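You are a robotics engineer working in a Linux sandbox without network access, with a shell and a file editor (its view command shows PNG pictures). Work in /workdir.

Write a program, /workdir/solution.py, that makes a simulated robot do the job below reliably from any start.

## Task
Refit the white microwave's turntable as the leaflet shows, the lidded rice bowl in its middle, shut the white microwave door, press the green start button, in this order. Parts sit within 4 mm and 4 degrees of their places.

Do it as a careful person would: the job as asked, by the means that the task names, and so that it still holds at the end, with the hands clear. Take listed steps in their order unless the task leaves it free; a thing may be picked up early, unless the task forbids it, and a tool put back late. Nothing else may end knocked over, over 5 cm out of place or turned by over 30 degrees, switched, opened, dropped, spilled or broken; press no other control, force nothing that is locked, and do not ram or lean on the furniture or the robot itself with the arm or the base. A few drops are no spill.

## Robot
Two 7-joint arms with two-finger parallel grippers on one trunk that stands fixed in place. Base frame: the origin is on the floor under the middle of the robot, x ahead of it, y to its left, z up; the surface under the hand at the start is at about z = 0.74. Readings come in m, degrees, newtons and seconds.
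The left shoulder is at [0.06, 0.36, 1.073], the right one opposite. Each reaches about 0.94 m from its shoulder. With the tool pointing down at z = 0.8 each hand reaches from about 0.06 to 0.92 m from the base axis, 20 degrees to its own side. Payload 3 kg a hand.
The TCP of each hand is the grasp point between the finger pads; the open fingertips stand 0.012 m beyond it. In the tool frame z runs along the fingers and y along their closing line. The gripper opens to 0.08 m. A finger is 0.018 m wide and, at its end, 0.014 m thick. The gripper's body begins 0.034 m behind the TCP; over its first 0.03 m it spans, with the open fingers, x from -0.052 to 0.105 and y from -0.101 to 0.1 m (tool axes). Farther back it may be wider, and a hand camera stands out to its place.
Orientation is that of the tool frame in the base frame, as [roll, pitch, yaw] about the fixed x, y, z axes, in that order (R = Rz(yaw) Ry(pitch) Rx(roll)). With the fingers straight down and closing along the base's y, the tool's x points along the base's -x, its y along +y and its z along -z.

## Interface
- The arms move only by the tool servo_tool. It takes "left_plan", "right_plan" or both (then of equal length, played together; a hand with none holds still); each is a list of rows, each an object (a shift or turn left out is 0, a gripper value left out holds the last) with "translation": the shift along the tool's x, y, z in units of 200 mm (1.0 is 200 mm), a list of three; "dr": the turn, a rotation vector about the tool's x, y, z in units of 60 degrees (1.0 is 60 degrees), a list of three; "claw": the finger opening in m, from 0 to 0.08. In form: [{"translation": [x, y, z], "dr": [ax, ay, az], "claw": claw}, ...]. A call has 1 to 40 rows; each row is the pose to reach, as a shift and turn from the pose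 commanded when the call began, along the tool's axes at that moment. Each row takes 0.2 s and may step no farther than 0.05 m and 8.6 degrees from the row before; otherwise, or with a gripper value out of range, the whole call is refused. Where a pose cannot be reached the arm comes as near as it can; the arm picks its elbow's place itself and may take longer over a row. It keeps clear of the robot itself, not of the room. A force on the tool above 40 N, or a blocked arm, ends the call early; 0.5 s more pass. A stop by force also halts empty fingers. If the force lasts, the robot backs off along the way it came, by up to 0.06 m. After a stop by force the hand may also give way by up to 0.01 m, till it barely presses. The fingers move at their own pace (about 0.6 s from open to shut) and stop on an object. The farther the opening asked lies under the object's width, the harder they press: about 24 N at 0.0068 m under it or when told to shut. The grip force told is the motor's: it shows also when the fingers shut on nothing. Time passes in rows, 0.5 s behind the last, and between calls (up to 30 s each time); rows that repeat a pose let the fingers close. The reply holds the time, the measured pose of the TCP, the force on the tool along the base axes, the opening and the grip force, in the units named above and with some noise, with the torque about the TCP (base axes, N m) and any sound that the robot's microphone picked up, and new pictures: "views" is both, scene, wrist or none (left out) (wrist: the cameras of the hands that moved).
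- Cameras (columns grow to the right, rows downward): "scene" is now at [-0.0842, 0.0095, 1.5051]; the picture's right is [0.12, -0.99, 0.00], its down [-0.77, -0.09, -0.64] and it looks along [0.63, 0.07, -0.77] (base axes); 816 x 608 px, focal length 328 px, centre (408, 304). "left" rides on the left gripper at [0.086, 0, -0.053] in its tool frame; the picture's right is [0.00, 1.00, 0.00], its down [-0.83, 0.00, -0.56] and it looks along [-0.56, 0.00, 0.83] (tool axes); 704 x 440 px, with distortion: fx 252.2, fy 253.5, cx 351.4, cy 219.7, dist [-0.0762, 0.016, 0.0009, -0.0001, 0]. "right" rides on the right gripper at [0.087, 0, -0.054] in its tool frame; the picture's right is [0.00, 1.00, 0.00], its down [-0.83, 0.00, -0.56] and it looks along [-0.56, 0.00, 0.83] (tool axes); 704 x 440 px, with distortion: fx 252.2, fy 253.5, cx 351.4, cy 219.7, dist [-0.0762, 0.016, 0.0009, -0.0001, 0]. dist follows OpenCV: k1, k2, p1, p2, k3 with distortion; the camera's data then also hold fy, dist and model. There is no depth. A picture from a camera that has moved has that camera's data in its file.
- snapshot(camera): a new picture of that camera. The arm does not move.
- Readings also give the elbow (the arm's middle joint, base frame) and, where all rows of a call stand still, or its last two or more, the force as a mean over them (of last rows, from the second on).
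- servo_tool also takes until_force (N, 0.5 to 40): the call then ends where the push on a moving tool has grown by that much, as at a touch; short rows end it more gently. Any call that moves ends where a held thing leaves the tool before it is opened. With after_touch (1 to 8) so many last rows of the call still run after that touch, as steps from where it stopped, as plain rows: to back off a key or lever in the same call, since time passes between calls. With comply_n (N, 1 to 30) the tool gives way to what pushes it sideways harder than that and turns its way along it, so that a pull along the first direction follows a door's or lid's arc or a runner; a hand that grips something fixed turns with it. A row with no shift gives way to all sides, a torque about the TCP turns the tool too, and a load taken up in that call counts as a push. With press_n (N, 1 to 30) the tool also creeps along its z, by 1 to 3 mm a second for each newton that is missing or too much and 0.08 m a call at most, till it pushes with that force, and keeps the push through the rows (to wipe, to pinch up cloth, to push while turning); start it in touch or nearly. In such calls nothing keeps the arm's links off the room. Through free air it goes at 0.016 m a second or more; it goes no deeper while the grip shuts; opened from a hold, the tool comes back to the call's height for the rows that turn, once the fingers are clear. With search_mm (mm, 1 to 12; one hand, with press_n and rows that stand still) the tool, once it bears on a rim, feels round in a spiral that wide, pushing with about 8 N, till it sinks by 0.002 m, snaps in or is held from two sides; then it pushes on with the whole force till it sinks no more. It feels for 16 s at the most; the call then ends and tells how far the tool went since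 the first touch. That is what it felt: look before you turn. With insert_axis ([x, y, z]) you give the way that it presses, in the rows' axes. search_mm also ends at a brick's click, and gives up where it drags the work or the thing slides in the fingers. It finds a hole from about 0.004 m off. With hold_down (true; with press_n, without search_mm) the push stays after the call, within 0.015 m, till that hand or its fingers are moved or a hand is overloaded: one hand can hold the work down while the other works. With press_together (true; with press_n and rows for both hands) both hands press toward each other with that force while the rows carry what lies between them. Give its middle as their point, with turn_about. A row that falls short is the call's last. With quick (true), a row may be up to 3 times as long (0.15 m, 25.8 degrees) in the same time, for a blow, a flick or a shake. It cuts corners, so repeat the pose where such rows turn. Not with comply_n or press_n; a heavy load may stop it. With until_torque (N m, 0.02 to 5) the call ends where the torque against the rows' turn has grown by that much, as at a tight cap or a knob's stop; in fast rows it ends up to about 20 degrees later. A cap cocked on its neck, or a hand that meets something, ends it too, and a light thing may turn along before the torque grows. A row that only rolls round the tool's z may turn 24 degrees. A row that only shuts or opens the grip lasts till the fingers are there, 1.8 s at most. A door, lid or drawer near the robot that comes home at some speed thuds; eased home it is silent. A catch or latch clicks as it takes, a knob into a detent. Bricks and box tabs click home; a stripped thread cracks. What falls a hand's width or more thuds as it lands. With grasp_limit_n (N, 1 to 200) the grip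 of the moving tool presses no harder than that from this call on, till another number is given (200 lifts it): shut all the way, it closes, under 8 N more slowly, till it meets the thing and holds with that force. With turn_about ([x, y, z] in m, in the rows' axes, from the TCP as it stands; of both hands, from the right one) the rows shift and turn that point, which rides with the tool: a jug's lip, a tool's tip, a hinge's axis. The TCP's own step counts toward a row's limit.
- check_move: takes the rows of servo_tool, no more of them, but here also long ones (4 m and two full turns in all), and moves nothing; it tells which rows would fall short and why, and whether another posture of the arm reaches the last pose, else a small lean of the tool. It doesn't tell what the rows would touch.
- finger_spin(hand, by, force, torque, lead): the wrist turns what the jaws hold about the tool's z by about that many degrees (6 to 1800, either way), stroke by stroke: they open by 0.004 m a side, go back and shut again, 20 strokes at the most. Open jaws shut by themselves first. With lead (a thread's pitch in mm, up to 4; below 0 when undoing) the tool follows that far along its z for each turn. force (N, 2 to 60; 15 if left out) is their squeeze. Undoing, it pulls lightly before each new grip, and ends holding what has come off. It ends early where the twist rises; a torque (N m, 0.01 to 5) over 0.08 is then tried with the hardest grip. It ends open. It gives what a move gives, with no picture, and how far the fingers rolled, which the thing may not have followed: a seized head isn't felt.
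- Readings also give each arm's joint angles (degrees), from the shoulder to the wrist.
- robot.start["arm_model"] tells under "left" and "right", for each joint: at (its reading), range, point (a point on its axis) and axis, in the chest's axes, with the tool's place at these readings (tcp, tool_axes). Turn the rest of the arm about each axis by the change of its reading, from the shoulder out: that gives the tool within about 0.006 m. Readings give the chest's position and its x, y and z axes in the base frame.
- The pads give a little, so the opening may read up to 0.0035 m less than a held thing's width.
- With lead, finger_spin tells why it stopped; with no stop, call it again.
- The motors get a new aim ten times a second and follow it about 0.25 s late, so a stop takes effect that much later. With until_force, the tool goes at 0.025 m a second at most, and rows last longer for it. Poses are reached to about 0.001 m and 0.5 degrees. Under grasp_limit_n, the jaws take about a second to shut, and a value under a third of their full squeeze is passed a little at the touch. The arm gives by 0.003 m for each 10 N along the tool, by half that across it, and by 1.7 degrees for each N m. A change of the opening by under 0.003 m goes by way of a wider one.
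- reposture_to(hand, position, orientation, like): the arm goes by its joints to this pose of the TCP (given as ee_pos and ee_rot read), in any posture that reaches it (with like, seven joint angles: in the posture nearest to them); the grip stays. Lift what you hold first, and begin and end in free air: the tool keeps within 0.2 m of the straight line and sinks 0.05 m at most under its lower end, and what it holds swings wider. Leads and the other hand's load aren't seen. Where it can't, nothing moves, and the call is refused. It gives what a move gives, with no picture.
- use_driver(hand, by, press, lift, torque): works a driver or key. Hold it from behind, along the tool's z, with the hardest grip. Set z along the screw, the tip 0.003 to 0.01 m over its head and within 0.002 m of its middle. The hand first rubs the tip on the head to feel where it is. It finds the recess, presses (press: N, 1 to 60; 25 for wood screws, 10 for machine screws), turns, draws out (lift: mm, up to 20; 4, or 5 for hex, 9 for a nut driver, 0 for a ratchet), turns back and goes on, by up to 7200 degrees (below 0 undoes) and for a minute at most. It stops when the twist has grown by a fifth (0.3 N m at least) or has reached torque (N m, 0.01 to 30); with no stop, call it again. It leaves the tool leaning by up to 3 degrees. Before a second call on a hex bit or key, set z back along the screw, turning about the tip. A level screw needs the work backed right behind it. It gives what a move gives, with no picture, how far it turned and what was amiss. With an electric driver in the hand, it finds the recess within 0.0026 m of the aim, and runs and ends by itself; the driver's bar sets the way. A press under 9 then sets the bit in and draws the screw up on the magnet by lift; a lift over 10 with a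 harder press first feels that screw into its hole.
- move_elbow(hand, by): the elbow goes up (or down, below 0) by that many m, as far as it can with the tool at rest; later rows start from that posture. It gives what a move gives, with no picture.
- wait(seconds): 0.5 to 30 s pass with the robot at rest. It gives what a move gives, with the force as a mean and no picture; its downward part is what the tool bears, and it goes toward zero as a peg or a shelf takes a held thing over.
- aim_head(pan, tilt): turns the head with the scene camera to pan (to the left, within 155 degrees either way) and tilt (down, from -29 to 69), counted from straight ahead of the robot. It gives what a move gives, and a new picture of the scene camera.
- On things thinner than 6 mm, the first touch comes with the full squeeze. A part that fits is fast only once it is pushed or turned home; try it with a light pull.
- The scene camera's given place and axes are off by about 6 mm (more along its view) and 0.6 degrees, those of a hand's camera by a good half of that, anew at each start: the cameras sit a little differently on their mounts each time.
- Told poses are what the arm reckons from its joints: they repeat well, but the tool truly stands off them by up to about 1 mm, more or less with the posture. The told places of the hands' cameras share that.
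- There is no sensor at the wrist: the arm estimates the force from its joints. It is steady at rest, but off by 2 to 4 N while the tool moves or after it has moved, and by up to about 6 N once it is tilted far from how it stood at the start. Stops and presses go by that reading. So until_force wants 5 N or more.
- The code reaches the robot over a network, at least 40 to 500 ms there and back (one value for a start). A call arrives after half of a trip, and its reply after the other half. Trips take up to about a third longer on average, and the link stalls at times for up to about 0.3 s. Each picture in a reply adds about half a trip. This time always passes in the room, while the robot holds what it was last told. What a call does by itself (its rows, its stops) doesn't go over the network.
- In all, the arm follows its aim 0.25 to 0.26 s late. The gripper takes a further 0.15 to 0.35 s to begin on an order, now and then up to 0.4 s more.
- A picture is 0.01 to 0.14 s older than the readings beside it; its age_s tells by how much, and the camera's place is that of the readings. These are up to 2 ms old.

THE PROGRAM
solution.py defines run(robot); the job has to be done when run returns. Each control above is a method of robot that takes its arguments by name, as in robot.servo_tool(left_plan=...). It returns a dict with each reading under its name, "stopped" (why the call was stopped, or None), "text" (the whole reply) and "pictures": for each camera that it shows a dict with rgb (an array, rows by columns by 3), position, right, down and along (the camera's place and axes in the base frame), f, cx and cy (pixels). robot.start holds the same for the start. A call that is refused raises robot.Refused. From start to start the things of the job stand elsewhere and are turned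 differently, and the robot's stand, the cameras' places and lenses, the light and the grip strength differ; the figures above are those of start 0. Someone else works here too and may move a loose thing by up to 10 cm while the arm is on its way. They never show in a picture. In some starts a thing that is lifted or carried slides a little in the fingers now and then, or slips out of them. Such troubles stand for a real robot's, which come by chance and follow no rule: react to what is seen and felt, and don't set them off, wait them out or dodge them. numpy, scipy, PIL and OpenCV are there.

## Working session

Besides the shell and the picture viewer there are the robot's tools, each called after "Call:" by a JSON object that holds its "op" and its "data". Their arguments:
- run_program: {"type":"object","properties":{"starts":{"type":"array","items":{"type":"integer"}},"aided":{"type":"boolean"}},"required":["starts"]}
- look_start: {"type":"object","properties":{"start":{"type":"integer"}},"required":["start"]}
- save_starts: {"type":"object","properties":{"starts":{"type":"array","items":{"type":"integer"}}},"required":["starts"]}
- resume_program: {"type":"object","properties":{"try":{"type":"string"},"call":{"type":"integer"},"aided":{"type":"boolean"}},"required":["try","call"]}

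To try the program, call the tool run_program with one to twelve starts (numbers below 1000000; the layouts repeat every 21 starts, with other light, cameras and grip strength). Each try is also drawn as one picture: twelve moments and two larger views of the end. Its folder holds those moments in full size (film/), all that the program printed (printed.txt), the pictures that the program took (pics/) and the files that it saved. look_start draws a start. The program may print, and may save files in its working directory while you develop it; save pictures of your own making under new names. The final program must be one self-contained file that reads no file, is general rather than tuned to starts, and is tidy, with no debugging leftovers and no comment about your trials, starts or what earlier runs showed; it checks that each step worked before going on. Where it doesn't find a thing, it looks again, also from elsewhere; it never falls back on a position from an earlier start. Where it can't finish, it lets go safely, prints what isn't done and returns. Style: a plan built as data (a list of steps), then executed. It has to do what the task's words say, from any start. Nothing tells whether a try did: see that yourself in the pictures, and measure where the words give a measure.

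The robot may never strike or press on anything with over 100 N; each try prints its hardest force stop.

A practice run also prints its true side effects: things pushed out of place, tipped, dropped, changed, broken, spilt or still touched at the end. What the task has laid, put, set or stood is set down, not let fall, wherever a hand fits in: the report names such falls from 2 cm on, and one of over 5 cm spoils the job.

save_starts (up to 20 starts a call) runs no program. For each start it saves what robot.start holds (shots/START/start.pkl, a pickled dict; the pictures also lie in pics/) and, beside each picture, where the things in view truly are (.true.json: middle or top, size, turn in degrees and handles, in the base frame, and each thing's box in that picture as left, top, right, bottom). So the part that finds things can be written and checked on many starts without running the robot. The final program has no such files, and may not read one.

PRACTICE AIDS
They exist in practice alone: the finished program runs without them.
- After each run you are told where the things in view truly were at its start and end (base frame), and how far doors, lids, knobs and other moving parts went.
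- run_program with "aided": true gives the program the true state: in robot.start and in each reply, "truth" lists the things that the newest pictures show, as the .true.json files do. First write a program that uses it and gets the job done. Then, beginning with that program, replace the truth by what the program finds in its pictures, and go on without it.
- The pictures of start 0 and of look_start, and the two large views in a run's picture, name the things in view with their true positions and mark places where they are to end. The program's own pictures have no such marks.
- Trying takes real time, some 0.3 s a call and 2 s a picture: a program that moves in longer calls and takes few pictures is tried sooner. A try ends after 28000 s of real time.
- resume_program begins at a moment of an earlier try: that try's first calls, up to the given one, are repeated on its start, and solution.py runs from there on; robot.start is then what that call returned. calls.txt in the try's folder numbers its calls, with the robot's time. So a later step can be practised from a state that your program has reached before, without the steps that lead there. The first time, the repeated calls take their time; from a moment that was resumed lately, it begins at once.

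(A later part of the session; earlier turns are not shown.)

```bash
cd /workdir; ls; ls dev; cat dev/mk.sh; cat dev/x_main.py; wc -l dev/[a-h]_*.py
```

```text
dev
layouts.txt
pics
runs
shots
solution.py
start0
a_geom.py
b_view.py
bias.py
c.sh
c_things.py
d_cell.py
e_survey.py
ends.py
f_transfer.py
fake.py
fdbg.py
fs.py
g.sh
g_parts.py
h_job.py
high.py
l.sh
lib.py
mk.sh
mont.py
moves.py
old
p.sh
rep.py
rp.py
s.sh
t1.py
t10.py
t11.py
t12.py
t13.py
t14.py
t15.py
t16.py
t17.py
t18.py
t19.py
t2.py
t20.py
t21.py
t22.py
t23.py
t24.py
t25.py
t26.py
t27.py
t28.py
t29.py
t3.py
t30.py
t31.py
t32.py
t33.py
t34.py
t35.py
t36.py
t37.py
t38.py
t39.py
t4.py
t40.py
t41.py
t42.py
t43.py
t44.py
t45.py
t46.py
t47.py
t48.py
t49.py
t5.py
t50.py
t6.py
t7.py
t8.py
t9.py
v.py
x1.py
x2.py
x3.py
x_c.py
x_main.py
x_nudge.py
x_re.py
z_dev.py
#!/bin/bash
# mk.sh experiment.py [state.pkl]
cd /workdir/dev; cat [a-h]_*.py z_dev.py $1 > ../solution.py
if [ -n "$2" ]; then echo "STATE='$(base64 -w0 ../runs/$2)'" >> ../solution.py; else echo "STATE=None" >> ../solution.py; fi
cd /tmp; python3 -c "exec(open(\"/workdir/solution.py\").read())"
def run(robot):
    cell=make_cell(robot); t0=time.time(); first=pickle.loads(base64.b64decode(STATE)).get('step',FIRST) if STATE else 0
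    for n,step in list(enumerate(PLAN))[first:LAST]:
        log('==',step.title)
        if not carry_out(cell,step): print('NOT DONE',step.title); return
        save_state(cell,str(n),n+1)
    print('DONE real %.0f s cpu %.0f'%(time.time()-t0,time.process_time()))
FIRST=0; LAST=99
_choose=Planner.choose
def choose(self):
    t0=time.process_time(); T=_choose(self)
    if T.arm is None: log('trip NONE',self.place.p.round(3),round(self.place.yaw),'tilt %.0f'%self.place.tilt); return T
    G=self.place*T.grip.pose
    log('trip',T.arm.name,'h%.0f d%.0f'%(G.heading,G.dip),'w',T.grip.width,'drag',T.drag[:2],'to',T.goal.p.round(3),round(T.goal.yaw),'cost %.1f'%T.cost,'%.0fs'%(time.process_time()-t0)); return T
Planner.choose=choose
  201 dev/a_geom.py
  187 dev/b_view.py
  132 dev/c_things.py
  326 dev/d_cell.py
  159 dev/e_survey.py
  183 dev/f_transfer.py
  512 dev/g_parts.py
  153 dev/h_job.py
 1853 total
```

```bash
cd /workdir/dev; cat a_geom.py b_view.py c_things.py
```

```text
from collections.abc import Callable
from contextlib import suppress
from dataclasses import dataclass, replace
from itertools import product

import cv2
import numpy as np
from scipy.spatial.distance import cdist
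from scipy.spatial.transform import Rotation

UP = np.array([0.0, 0.0, 1.0])


# ---------------------------------------------------------------- poses

def turn(axis, degrees):
    """Rotation matrix about an axis."""
    axis = np.asarray(axis, float)
    return Rotation.from_rotvec(axis / np.linalg.norm(axis) * np.radians(degrees)).as_matrix()


def heading(degrees):
    """Level unit vector."""
    a = np.radians(degrees)
    return np.stack([np.cos(a), np.sin(a), 0 * a], -1)


def bearing(vector):
    return np.degrees(np.arctan2(vector[1], vector[0]))


def wrap(degrees, period=360.0):
    return (degrees + period / 2) % period - period / 2


class Pose:
    """A rigid placement: position p and axes R (columns)."""

    def __init__(self, p, R=np.eye(3)):
        self.p, self.R = np.array(p, float), np.array(R, float)

    @staticmethod
    def from_axes(p, axes):
        return Pose(p, Rotation.from_matrix(np.transpose(axes)).as_matrix())

    def __mul__(self, other):
        return Pose(self.p + self.R @ other.p, self.R @ other.R)

    def __add__(self, shift):
        return Pose(self.p + shift, self.R)

    def inverse(self):
        return Pose(-self.R.T @ self.p, self.R.T)

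    def apply(self, points):
        return np.asarray(points, float) @ self.R.T + self.p

    def turned(self, axis, degrees, about):
        R = turn(axis, degrees)
        return Pose(about + R @ (self.p - about), R @ self.R)

    def rotvec_to(self, other):
        return Rotation.from_matrix(self.R.T @ other.R).as_rotvec()

    def steps_to(self, other, stride, degrees):
        """Evenly spaced poses on the straight way to another pose, that one included."""
        w = self.rotvec_to(other)
        n = int(np.ceil(max(np.linalg.norm(other.p - self.p) / stride,
                            np.degrees(np.linalg.norm(w)) / degrees, 1)))
        return [Pose(self.p + (other.p - self.p) * k / n,
                     self.R @ Rotation.from_rotvec(w * k / n).as_matrix()) for k in range(1, n + 1)]

    @property
    def yaw(self):
        return np.degrees(np.arctan2(self.R[1, 0] - self.R[0, 1], self.R[0, 0] + self.R[1, 1]))

    @property
    def heading(self):
        return bearing(self.R[:, 2])

    @property
    def dip(self):
        return self.tilt - 90

    @property
    def tilt(self):
        return np.degrees(np.arccos(np.clip(self.R[2, 2], -1, 1)))


def level(p, yaw=0.0):
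    return Pose(p, turn(UP, yaw))


def tool(p, yaw, dip, roll=0.0):
    """Tool pose that points along a heading, dip degrees under level; at roll 0 the camera is on top."""
    ahead, d = heading(yaw), np.radians(dip)
    z = ahead * np.cos(d) - UP * np.sin(d)
    x = ahead * np.sin(d) + UP * np.cos(d)
    return Pose(p, np.c_[x, np.cross(z, x), z] @ turn(UP, roll))


# ---------------------------------------------------------------- the arm's shape and reach

def ball_grid(xs, ys, zs, radius):
    return [(x, y, z, radius) for x, y, z in product(xs, ys, zs)]


HAND_BALLS = np.array(
    ball_grid((-.01, .01), np.linspace(-.09, .09, 7), (-.048,), .012)           # palm
    + ball_grid((0,), np.linspace(-.079, .079, 7), (-.066, -.092), .025)        # body
    + ball_grid((0,), (-.07, .07), (-.12,), .024)                               # plug and guiding grip
    + ball_grid((0,), (0,), (-.125, -.15, -.175), .046)                         # wrist
    + ball_grid((0,), (0,), (-.2, -.225, -.245), .049)
    + ball_grid((-.047,), (-.008, .008), (-.05,), .007)                         # block on the back
    + ball_grid((-.04,), (0,), (-.066, -.088), .017)
    + ball_grid((-.036,), (-.028, .028), (-.054, -.08), .011)
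    + ball_grid((-.028,), (-.05, .05), (-.052, -.08), .011)
    + ball_grid((.103,), (-.008, .008), (-.067,), .008)                         # camera and bracket
    + ball_grid((.093,), (-.008, .008), (-.053,), .008)
    + [(.092, 0, -.066, .018), (.06, 0, -.08, .013), (0, 0, -.08, .034)])


def finger_balls(opening):
    sides = np.array([-1, 1])
    return np.array(ball_grid((0,), sides * (opening / 2 + .006), (.003,), .009)
                    + ball_grid((0,), sides * (opening / 2 + .015), (-.022,), .012))


def placed(balls, pose):
    return np.c_[pose.apply(balls[:, :3]), balls[:, 3]]


def carried(balls, p, R):
    """Balls (x, y, z, radius) of a body, at many of its placements."""
    centres = p[:, None] + balls[:, :3] @ R.transpose(0, 2, 1)
    return np.concatenate([centres, np.broadcast_to(balls[:, 3:], (len(p), len(balls), 1))], 2)


class Chain:
    """Kinematics of one arm, for many postures at once (joint angles in degrees)."""

    def __init__(self, model, chest, inward):
        self.zero = np.array(model["at"])
        self.low, self.high = np.array(model["range"]).T
        self.points = chest.apply(model["point"])
        axes = np.array(model["axis"]) @ chest.R.T
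        self.axes = axes / np.linalg.norm(axes, axis=1)[:, None]
        self.skews = [np.cross(np.eye(3), a) for a in self.axes]
        self.tcp = chest * Pose.from_axes(model["tcp"], model["tool_axes"])
        self.inward = inward

    def frames(self, Q):
        """Tool positions, tool axes, joint points and joint axes."""
        angles = np.radians(Q - self.zero)[:, :, None, None]
        R, t = np.tile(np.eye(3), (len(Q), 1, 1)), np.zeros((len(Q), 3))
        points, axes = [], []
        for i, K in enumerate(self.skews):
            points.append(R @ self.points[i] + t)
            axes.append(R @ self.axes[i])
            R = R @ (np.eye(3) + np.sin(angles[:, i]) * K + (1 - np.cos(angles[:, i])) * (K @ K))
            t = points[-1] - R @ self.points[i]
        return R @ self.tcp.p + t, R @ self.tcp.R, np.stack(points, 1), np.stack(axes, 1)

    def pose(self, q):
        p, R, _, _ = self.frames(np.array([q], float))
        return Pose(p[0], R[0])

    def approach(self, Q, goal, rounds):
        """Least-motion steps toward a pose, as the arm itself takes them; gives postures and misses."""
        for _ in range(rounds):
            p, R, points, axes = self.frames(Q)
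            error = np.c_[goal.p - p, Rotation.from_matrix(goal.R @ R.transpose(0, 2, 1)).as_rotvec()]
            Jt = np.concatenate([np.cross(axes, p[:, None] - points), axes], 2)
            step = (Jt @ np.linalg.solve(Jt.transpose(0, 2, 1) @ Jt + 1e-5 * np.eye(6), error[..., None]))[..., 0]
            Q = Q + np.degrees(step / np.maximum(1, np.abs(step).max(1) / 0.4)[:, None])
        return Q, np.linalg.norm(error, axis=1)

    def slack(self, Q):
        """Degrees left to the nearest joint limit."""
        return np.minimum(Q - self.low, self.high - Q).min(-1)

    def postures(self, goal, count=120):
        """A spread of elbow-up postures that reach a pose."""
        seeds = np.random.default_rng(0).uniform([-60, -20, -100, 50, -160, -25, -200],
                                                 [120, 90, 100, 150, 160, 70, 110], (count, 7))
        Q, miss = self.approach(seeds, goal, 25)
        Q[:, 6] = wrap(Q[:, 6] + 45) - 45
        Q = Q[(miss < 1e-3) & (self.slack(Q) > 1.5) & (np.abs(Q[:, 2]) < 125)]
        return Q[np.unique(np.round(Q / 10), axis=0, return_index=True)[1]]

    def links(self, Q):
        """Balls that cover the arm from the upper arm to the wrist."""
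        _, _, points, axes = self.frames(Q)
        elbow, wrist, fore = points[:, 3], points[:, 5], axes[:, 4] * self.inward
        across, side = axes[:, 3], axes[:, 5] * self.inward
        balls = [(elbow + across * s, .065) for s in (-.05, .05)]
        balls += [((points[:, 1] + 3 * points[:, 2]) / 4, .07)]
        balls += [(wrist - fore * back + side * out, radius) for back, out, radius in (
            (.33, 0, .06), (.27, 0, .06), (.22, 0, .06), (.18, .04, .055), (.13, .075, .038),
            (.09, .085, .036), (.05, .085, .04), (0, .08, .05), (0, .04, .052), (0, -.01, .054))]
        return np.stack([np.c_[centres, np.full(len(Q), radius)] for centres, radius in balls], 1)


# ---------------------------------------------------------------- matching outlines to pictures

def line(*corners, step=0.004):
    """An outline is an array of short segments; this one runs through the corners."""
    points = [np.array(corners[0], float)]
    for corner in corners[1:]:
        count = int(np.ceil(np.linalg.norm(corner - points[-1]) / step))
        points += list(np.linspace(points[-1], corner, count + 1)[1:])
    return np.stack([points[:-1], points[1:]], 1)


def circle(radius, z, count=48, centre=(0, 0)):
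    points = radius * heading(np.linspace(0, 360, count + 1)) + (*centre, z)
    return np.stack([points[:-1], points[1:]], 1)


def threefold(outline):
    return np.concatenate([outline @ turn(UP, a).T for a in (0, 120, 240)])


def flattened(points, eye):
    """How points appear to an eye that looks at the origin."""
    rays = (points - eye) @ Rotation.align_vectors([-eye], [UP])[0].as_matrix()
    return np.float32(rays[:, :2] / rays[:, 2:])


def silhouette(profile, eye, count=120):
    """The outline of a convex turned body with these (radius, height) corners, seen from a point."""
    points = np.concatenate([circle(radius, z, 120)[:, 0] for radius, z in profile])
    flat = flattened(points, eye)
    hull = cv2.convexHull(flat, clockwise=True, returnPoints=False).ravel()
    hull = np.append(hull, hull[0])
    run = np.append(0, np.cumsum(np.linalg.norm(np.diff(flat[hull], axis=0), axis=1)))
    even = np.stack([np.interp(np.linspace(0, run[-1], count + 1), run, axis) for axis in points[hull].T], 1)
    return np.stack([even[:-1], even[1:]], 1)


def merged(silhouettes, eye):
    """The outline round several bodies."""
    borders = [flattened(outline[:, 0], eye) for outline in silhouettes]
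    return np.array([segment for outline, own in zip(silhouettes, borders)
                     for segment, point in zip(outline, flattened(outline.mean(1), eye))
                     if all(border is own or cv2.pointPolygonTest(border, point, True) < -.003 for border in borders)])


def nudged(pose, offsets):
    """Positions and axes of a pose after each offset: a shift, and a turn vector in degrees."""
    return pose.p + offsets[:, :3], Rotation.from_rotvec(offsets[:, 3:], degrees=True).as_matrix() @ pose.R


HUES = {"blue": (-1, 0, 1), "yellow": (.5, .5, -1), "green": (-1, 1, 0)}


class View:
    """A picture with its camera's pose (x right, y down, z ahead)."""

    def __init__(self, picture, camera, screens):
        self.rgb = np.asarray(picture["rgb"], np.float32)
        self.camera, self.screens = camera, screens
        self.focal = np.float32([picture["f"], picture.get("fy", picture["f"])])
        self.centre = np.float32([picture["cx"], picture["cy"]])
        self.distortion = [float(k) for k in picture.get("dist", [0] * 5)]
        self.fields = {}

    def project(self, points):
        local = np.float32((points - self.camera.p) @ self.camera.R)
        depth = np.maximum(local[..., 2], 1e-3)
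        x, y = local[..., 0] / depth, local[..., 1] / depth
        k1, k2, p1, p2, k3 = self.distortion
        r2 = np.minimum(x * x + y * y, 9)
        gain = 1 + r2 * (k1 + r2 * (k2 + r2 * k3)) + 2 * p1 * y + 2 * p2 * x
        return np.stack([x * gain + p2 * r2, y * gain + p1 * r2], -1) * self.focal + self.centre

    def visible(self, outline, pose):
        """Those segments of an outline that are in the picture and hidden by neither fingers nor furniture."""
        points = pose.apply(outline.mean(1))
        pixels = self.project(points)
        rays = points[:, None] + (self.camera.p - points)[:, None] * np.linspace(.04, .8, 30)[:, None]
        shown = (self.screens.gap(np.pad(rays, ((0, 0), (0, 0), (0, 1)))) > 0) & (
            (pixels > 4) & (pixels < np.array(self.rgb.shape[1::-1]) - 8)).all(1)
        return outline[shown] if shown.mean() > .2 else outline

    def channel(self, tint):
        """The picture as brightness, or as how strongly each pixel leans to a colour."""
        if tint in HUES:
            return np.clip(self.rgb @ np.float32(HUES[tint]) / (self.rgb.max(2) + 15), 0, .6)
        return np.sqrt(self.rgb + 8)

    def edges(self, tint, blur):
        """Per pixel: the edge's strength (0 to 1) as a vector at twice its angle, and the gradient."""
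        if (tint, blur) not in self.fields:
            gx, gy = gradients(self.channel(tint), blur)
            doubled = np.dstack([(gy * gy - gx * gx).sum(2), (-2 * gx * gy).sum(2)])
            size = np.sqrt(np.linalg.norm(doubled, axis=2, keepdims=True)) + 1e-6
            doubled /= size * (size + (.03 / blur if tint in HUES else 2 * np.median(size)))
            if tint == "glass":
                gx, gy = gradients(self.rgb @ np.float32((-.7, 1, -.3)) / (self.rgb.max(2) + 15), 2.5)
            self.fields[tint, blur] = np.dstack([doubled, gx.sum(2), gy.sum(2)])
        return self.fields[tint, blur]

    def trace(self, segments):
        """Middles and unit directions of segments in the picture."""
        ends = self.project(segments)
        along = ends[..., 1, :] - ends[..., 0, :]
        return ends.mean(-2), along / (np.linalg.norm(along, axis=-1, keepdims=True) + 1e-9)

    def support(self, pixels, along, tint, blur):
        """How well the picture's edges run in these directions, from -1 to 1; a tint must be on their left."""
        field = sample(self.edges(tint, blur), pixels)
        u, v = along[..., 0], along[..., 1]
        match = field[..., 0] * (u * u - v * v) + field[..., 1] * 2 * u * v
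        return match * np.where(field[..., 2] * v > field[..., 3] * u, 1, .35) if tint else match

    def scores(self, outline, pose, offsets, tint=None, blur=1.0):
        """Mean support of an outline at each offset from a pose."""
        means = []
        for first in range(0, len(offsets), 2000):
            p, R = nudged(pose, offsets[first:first + 2000])
            points = p[:, None] + outline.reshape(-1, 3) @ R.transpose(0, 2, 1)
            means.append(self.support(*self.trace(points.reshape(len(p), -1, 2, 3)), tint, blur).mean(1))
        return np.concatenate(means)

    def pulls(self, outline, pose, spread, reach, tint):
        """Per segment: pixels to the edge nearby, that edge's strength, and pixels moved by each spread."""
        pixels, along = self.trace(pose.apply(outline))
        normal = along[:, ::-1] * (1, -1)
        steps = np.linspace(-reach, reach, 41)
        probes = pixels[:, None] + steps[:, None] * normal[:, None]
        strength = np.maximum(self.support(probes, along[:, None], tint, 1.0), 1e-3)
        strength = strength / (1 - .9 * strength)
        peak = steps[np.argmax(strength / (1 + (steps / reach) ** 2), 1)]
        weights = strength ** 3 * (np.abs(steps - peak[:, None]) < 1.2)
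        p, R = nudged(pose, np.diag(spread) / 10)
        moved = np.array([self.trace(Pose(*nudge).apply(outline))[0] for nudge in zip(p, R)])
        return (weights @ steps / weights.sum(1), np.minimum(strength.max(1), 1),
                ((moved - pixels) * normal).sum(2).T * 10)


def gradients(image, blur):
    smooth = cv2.GaussianBlur(image, (0, 0), blur)
    return [np.atleast_3d(cv2.Scharr(smooth, -1, i, 1 - i)) / 32 for i in (1, 0)]


def sample(image, pixels):
    return cv2.remap(image, np.float32(pixels), None, cv2.INTER_LINEAR)


def settle(view, outline, pose, spread, tint=None, reaches=(5, 4, 3, 2.5, 2, 2)):
    """Draws an outline onto the edges near it, as far as the spread (m, degrees) makes likely."""
    spread, x, fitted = np.array(spread, float), np.zeros(6), pose
    for reach in reaches:
        gaps, strength, J = view.pulls(outline, fitted, spread, reach, tint)
        step = np.zeros(6)
        for _ in range(4):
            weights = strength ** 2 / (1 + ((gaps - J @ step) / (reach / 4)) ** 2)
            step = np.linalg.solve(J.T * weights @ J + np.eye(6), J.T * weights @ gaps - x)
        x = x + step
        p, R = nudged(pose, np.array([x * spread]))
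        fitted = Pose(p[0], R[0])
    return fitted, view.scores(outline, fitted, np.zeros((1, 6)), tint)[0]


def matches(view, outline, pose, offsets, spread, tint=None, blur=1.5, tries=4):
    """Settles an outline from the most promising offsets; yields poses with their scores."""
    scores = view.scores(outline, pose, offsets, tint, blur)
    for _ in range(tries):
        best = offsets[[np.argmax(scores)]]
        p, R = nudged(pose, best)
        yield settle(view, outline, Pose(p[0], R[0]), spread, tint, (3, 2.5, 2, 2, 2))
        scores[(np.abs(offsets - best) <= spread).all(1)] = -1


def best_of(fits):
    return max(fits, key=lambda fit: fit[1])


def search(*arguments, **options):
    return best_of(matches(*arguments, **options))


def grid(**spans):
    """Offsets on a grid; each of x, y, z, roll, pitch, yaw may be given as (half range, step)."""
    axes = [spans.get(name, (0, 1)) for name in ("x", "y", "z", "roll", "pitch", "yaw")]
    values = [np.arange(-round(half / step), round(half / step) + 1) * step for half, step in axes]
    return np.stack(np.meshgrid(*values), -1).reshape(-1, 6).astype(float)


# ---------------------------------------------------------------- the things of the job
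# The room's frame has its origin on the ground under the drive shaft, with x into the cavity.
# A part's frame has its origin in the middle of its underside, with x along a lobe or a wheel.

COUNTER, FLOOR, CEILING = .74, .782, 1.0
FRONT, PANEL, COUNTER_EDGE = -.131, -.163, -.385
START_BUTTON = np.array([-.169, -.245, .812])
HINGE = np.array([-.161, .168, .89])

FURNITURE = np.array([
    [(FRONT, -.28, .76), (.16, .168, FLOOR)],       # cavity floor
    [(FRONT, -.28, CEILING), (.16, .168, 1.02)],    # roof
    [(FRONT, .151, .76), (.16, .168, 1.02)],        # left wall
    [(FRONT, -.28, .76), (.16, -.151, 1.02)],       # right wall
    [(.135, -.28, .76), (.16, .168, 1.02)],         # back wall
    [(PANEL, -.28, .76), (0, -.169, 1.02)],         # panel
    [(-.17, -.263, .8), (0, -.185, .824)],          # buttons
    [(-.183, -.247, .866), (0, -.199, .914)],       # dial
    [(-.11, -.3, 1.02), (.15, .17, 1.29)],          # leaflet
    [(-.42, -.8, 0), (.5, -.602, 3)],               # side wall of the room
    [(-.4, .23, 0), (.5, 2, .93)],                  # sink unit
    [(COUNTER_EDGE, -.33, 0), (.5, .23, COUNTER)],
    [(-.275, -.6, 0), (.5, 0, COUNTER)]])
OPEN_DOOR = np.array([[(-.498, .136, .76), (-.161, .168, 1.02)], [(-.48, .136, .79), (-.452, .213, .99)]])
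SHUT_DOOR = np.array([[(-.163, -.169, .76), (FRONT, .168, 1.02)], [(-.208, -.151, .79), (FRONT, -.123, .99)]])


def inside(place):
    return place.p[0] > FRONT and abs(place.p[1]) < .15 and place.p[2] > .77


def upright(x, ys, zs, step=.01):
    """Outline of a rectangle that faces the robot."""
    return line(*[(x, ys[i], zs[k]) for i, k in ((0, 0), (0, 1), (1, 1), (1, 0), (0, 0))], step=step)


PANEL_OUTLINE = upright(PANEL, (-.1795, -.268), (.7735, 1.005))
MOUTH_OUTLINE = upright(FRONT, (-.151, .147), (.785, CEILING), .015)
MICROWAVE_OUTLINE = np.concatenate([PANEL_OUTLINE, MOUTH_OUTLINE])
BUTTON_OUTLINE = upright(START_BUTTON[0], (-.229, -.261), (.824, .802), .002)
SHAFT_TOP = np.array([0, 0, .788])


def pad_outline(opening):
    """The edges of both finger pads that the hand's camera sees, in the tool frame."""
    edges = [((8.7, 9.2, -5), (8.7, 9.2, 8)), ((8, 7.95, -6.3), (-7, 7.95, -6.3)),
             ((8.7, 2, 9), (8.7, 8.5, 9)), ((-8.7, 2, -6), (-8.7, 7.5, -6))]
    pad = np.concatenate([line(*ends, step=1) for ends in edges]) / 1000 + (0, opening / 2, 0)
    return np.concatenate([pad, pad * (1, -1, 1)])


def hoop(radius, z, thickness, count):
    return [(*(radius * heading(a) + UP * z), thickness) for a in np.linspace(0, 360, count, endpoint=False)]


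@dataclass(eq=False)
class Part:
    name: str
    radius: float
    rest: float                 # height of its underside where it waits
    seat: float                 # and where it belongs
    balls: np.ndarray
    body: Callable              # the outline that it is found by, from an eye point in its frame
    marks: Callable = None      # the outline that tells its yaw; it repeats every third of a turn
    tint: str = None
    fades: Callable = None      # whether the tint is lost in a close view, or before the white microwave
    least_score: float = .3
    least_tilt: float = 3.5     # that a picture can tell from lying level

    def tint_at(self, pose, close=False):
        return None if self.fades and self.fades(close, pose.p[2] > .77) else self.tint

    def outline(self, view, pose):
        eye = pose.inverse().apply(view.camera.p)
        marks = [self.marks(eye)] if self.marks not in (None, self.body) and eye[2] > .05 else []
        return view.visible(np.concatenate([self.body(eye), *marks]), pose)


def lobes(eye):
    corners = [(x, y, 11.7) for x, y in ((7, -4.3), (17, -4.3), (19.4, 0), (17, 4.3), (7, 4.3))]
    return threefold(line(*corners, step=2.5) / 1000)


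def band(eye):
    return np.concatenate([circle(.0865, .0095), circle(.0808, .0095)[:, ::-1]])


def wheels(eye):
    """As much of them as the band does not hide."""
    outlines = []
    for yaw in (0, 120, 240):
        axle = tool(heading(yaw) * .0885 + UP * .007, yaw, 0)
        outline = silhouette(((.005, 0), (.0065, .0015), (.0065, .006), (.005, .0075)), axle.inverse().apply(eye), 16)
        outlines.append(axle.apply(outline[outline.mean(1)[:, 2] > .0003]))
    points = np.concatenate(outlines).mean(1)
    at_band_top = points + (eye - points) * np.maximum(.0095 - points[:, 2:], 0) / eye[2]
    return np.concatenate(outlines)[np.linalg.norm(at_band_top[:, :2], axis=1) > .0865]


def hub(eye):
    return np.concatenate([circle(.022, -.001, 24), threefold(circle(.005, -.002, 10, (-.0155, 0)))])


def dome(eye):
    skirt = silhouette(((.053, 0), (.0543, .002), (.0543, .009)), eye, 70)
    brim = silhouette(((.064, .007), (.064, .01), (.04, .013), (.012, .0155)), eye, 90)
    knob = silhouette(((.0107, .014), (.0107, .036)), eye, 50)
    return merged([skirt, brim, knob], eye)


def flanks(eye):
    """The sides of the bowl and of the rice in it."""
    profiles = ((30.5, 4), (45.7, 21.7), (47.8, 28)), ((34.7, 4), (49.6, 21.5), (56.7, 40), (60.2, 55))
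    outline = np.concatenate([silhouette(np.array(profile) / 1000, eye) for profile in profiles])
    return outline[np.ptp(outline[..., 2], axis=1) > .0005]


COUPLER = Part("drive coupler", .02, COUNTER, .783, np.array(hoop(.014, .008, .005, 3)),
               lobes, lobes, "bright", lambda close, raised: raised, least_score=.5)
RING = Part("roller ring", .097, COUNTER, .7826, np.array(hoop(.0835, .0075, .004, 60) + hoop(.092, .009, .0055, 3)),
            band, wheels, "bright", lambda close, raised: close and raised, least_score=.33)
PLATE = Part("glass turntable", .1225, .78, .796, np.array(hoop(.117, .011, .006, 48) + hoop(.09, .007, .004, 16)),
             lambda eye: silhouette(((.104, 0), (.1225, .0118), (.1205, .015)), eye), hub, "glass", least_score=.37)
BOWL = Part("rice bowl", .0605, COUNTER, .8006, np.array(hoop(.052, .046, .01, 24) + hoop(.03, .023, .02, 8)),
            lambda eye: circle(.048, .0265), tint="yellow")
LID = Part("lid", .064, COUNTER, .849,
           np.array(hoop(.06, .007, .004, 36) + hoop(.035, .009, .005, 12) + [(0, 0, .026, .011)]),
           dome, tint="blue", fades=lambda close, raised: close, least_tilt=2)
BOWL_FROM_THE_SIDE = replace(BOWL, body=flanks, tint=None)
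PARTS = (COUPLER, RING, PLATE, BOWL, LID)
```

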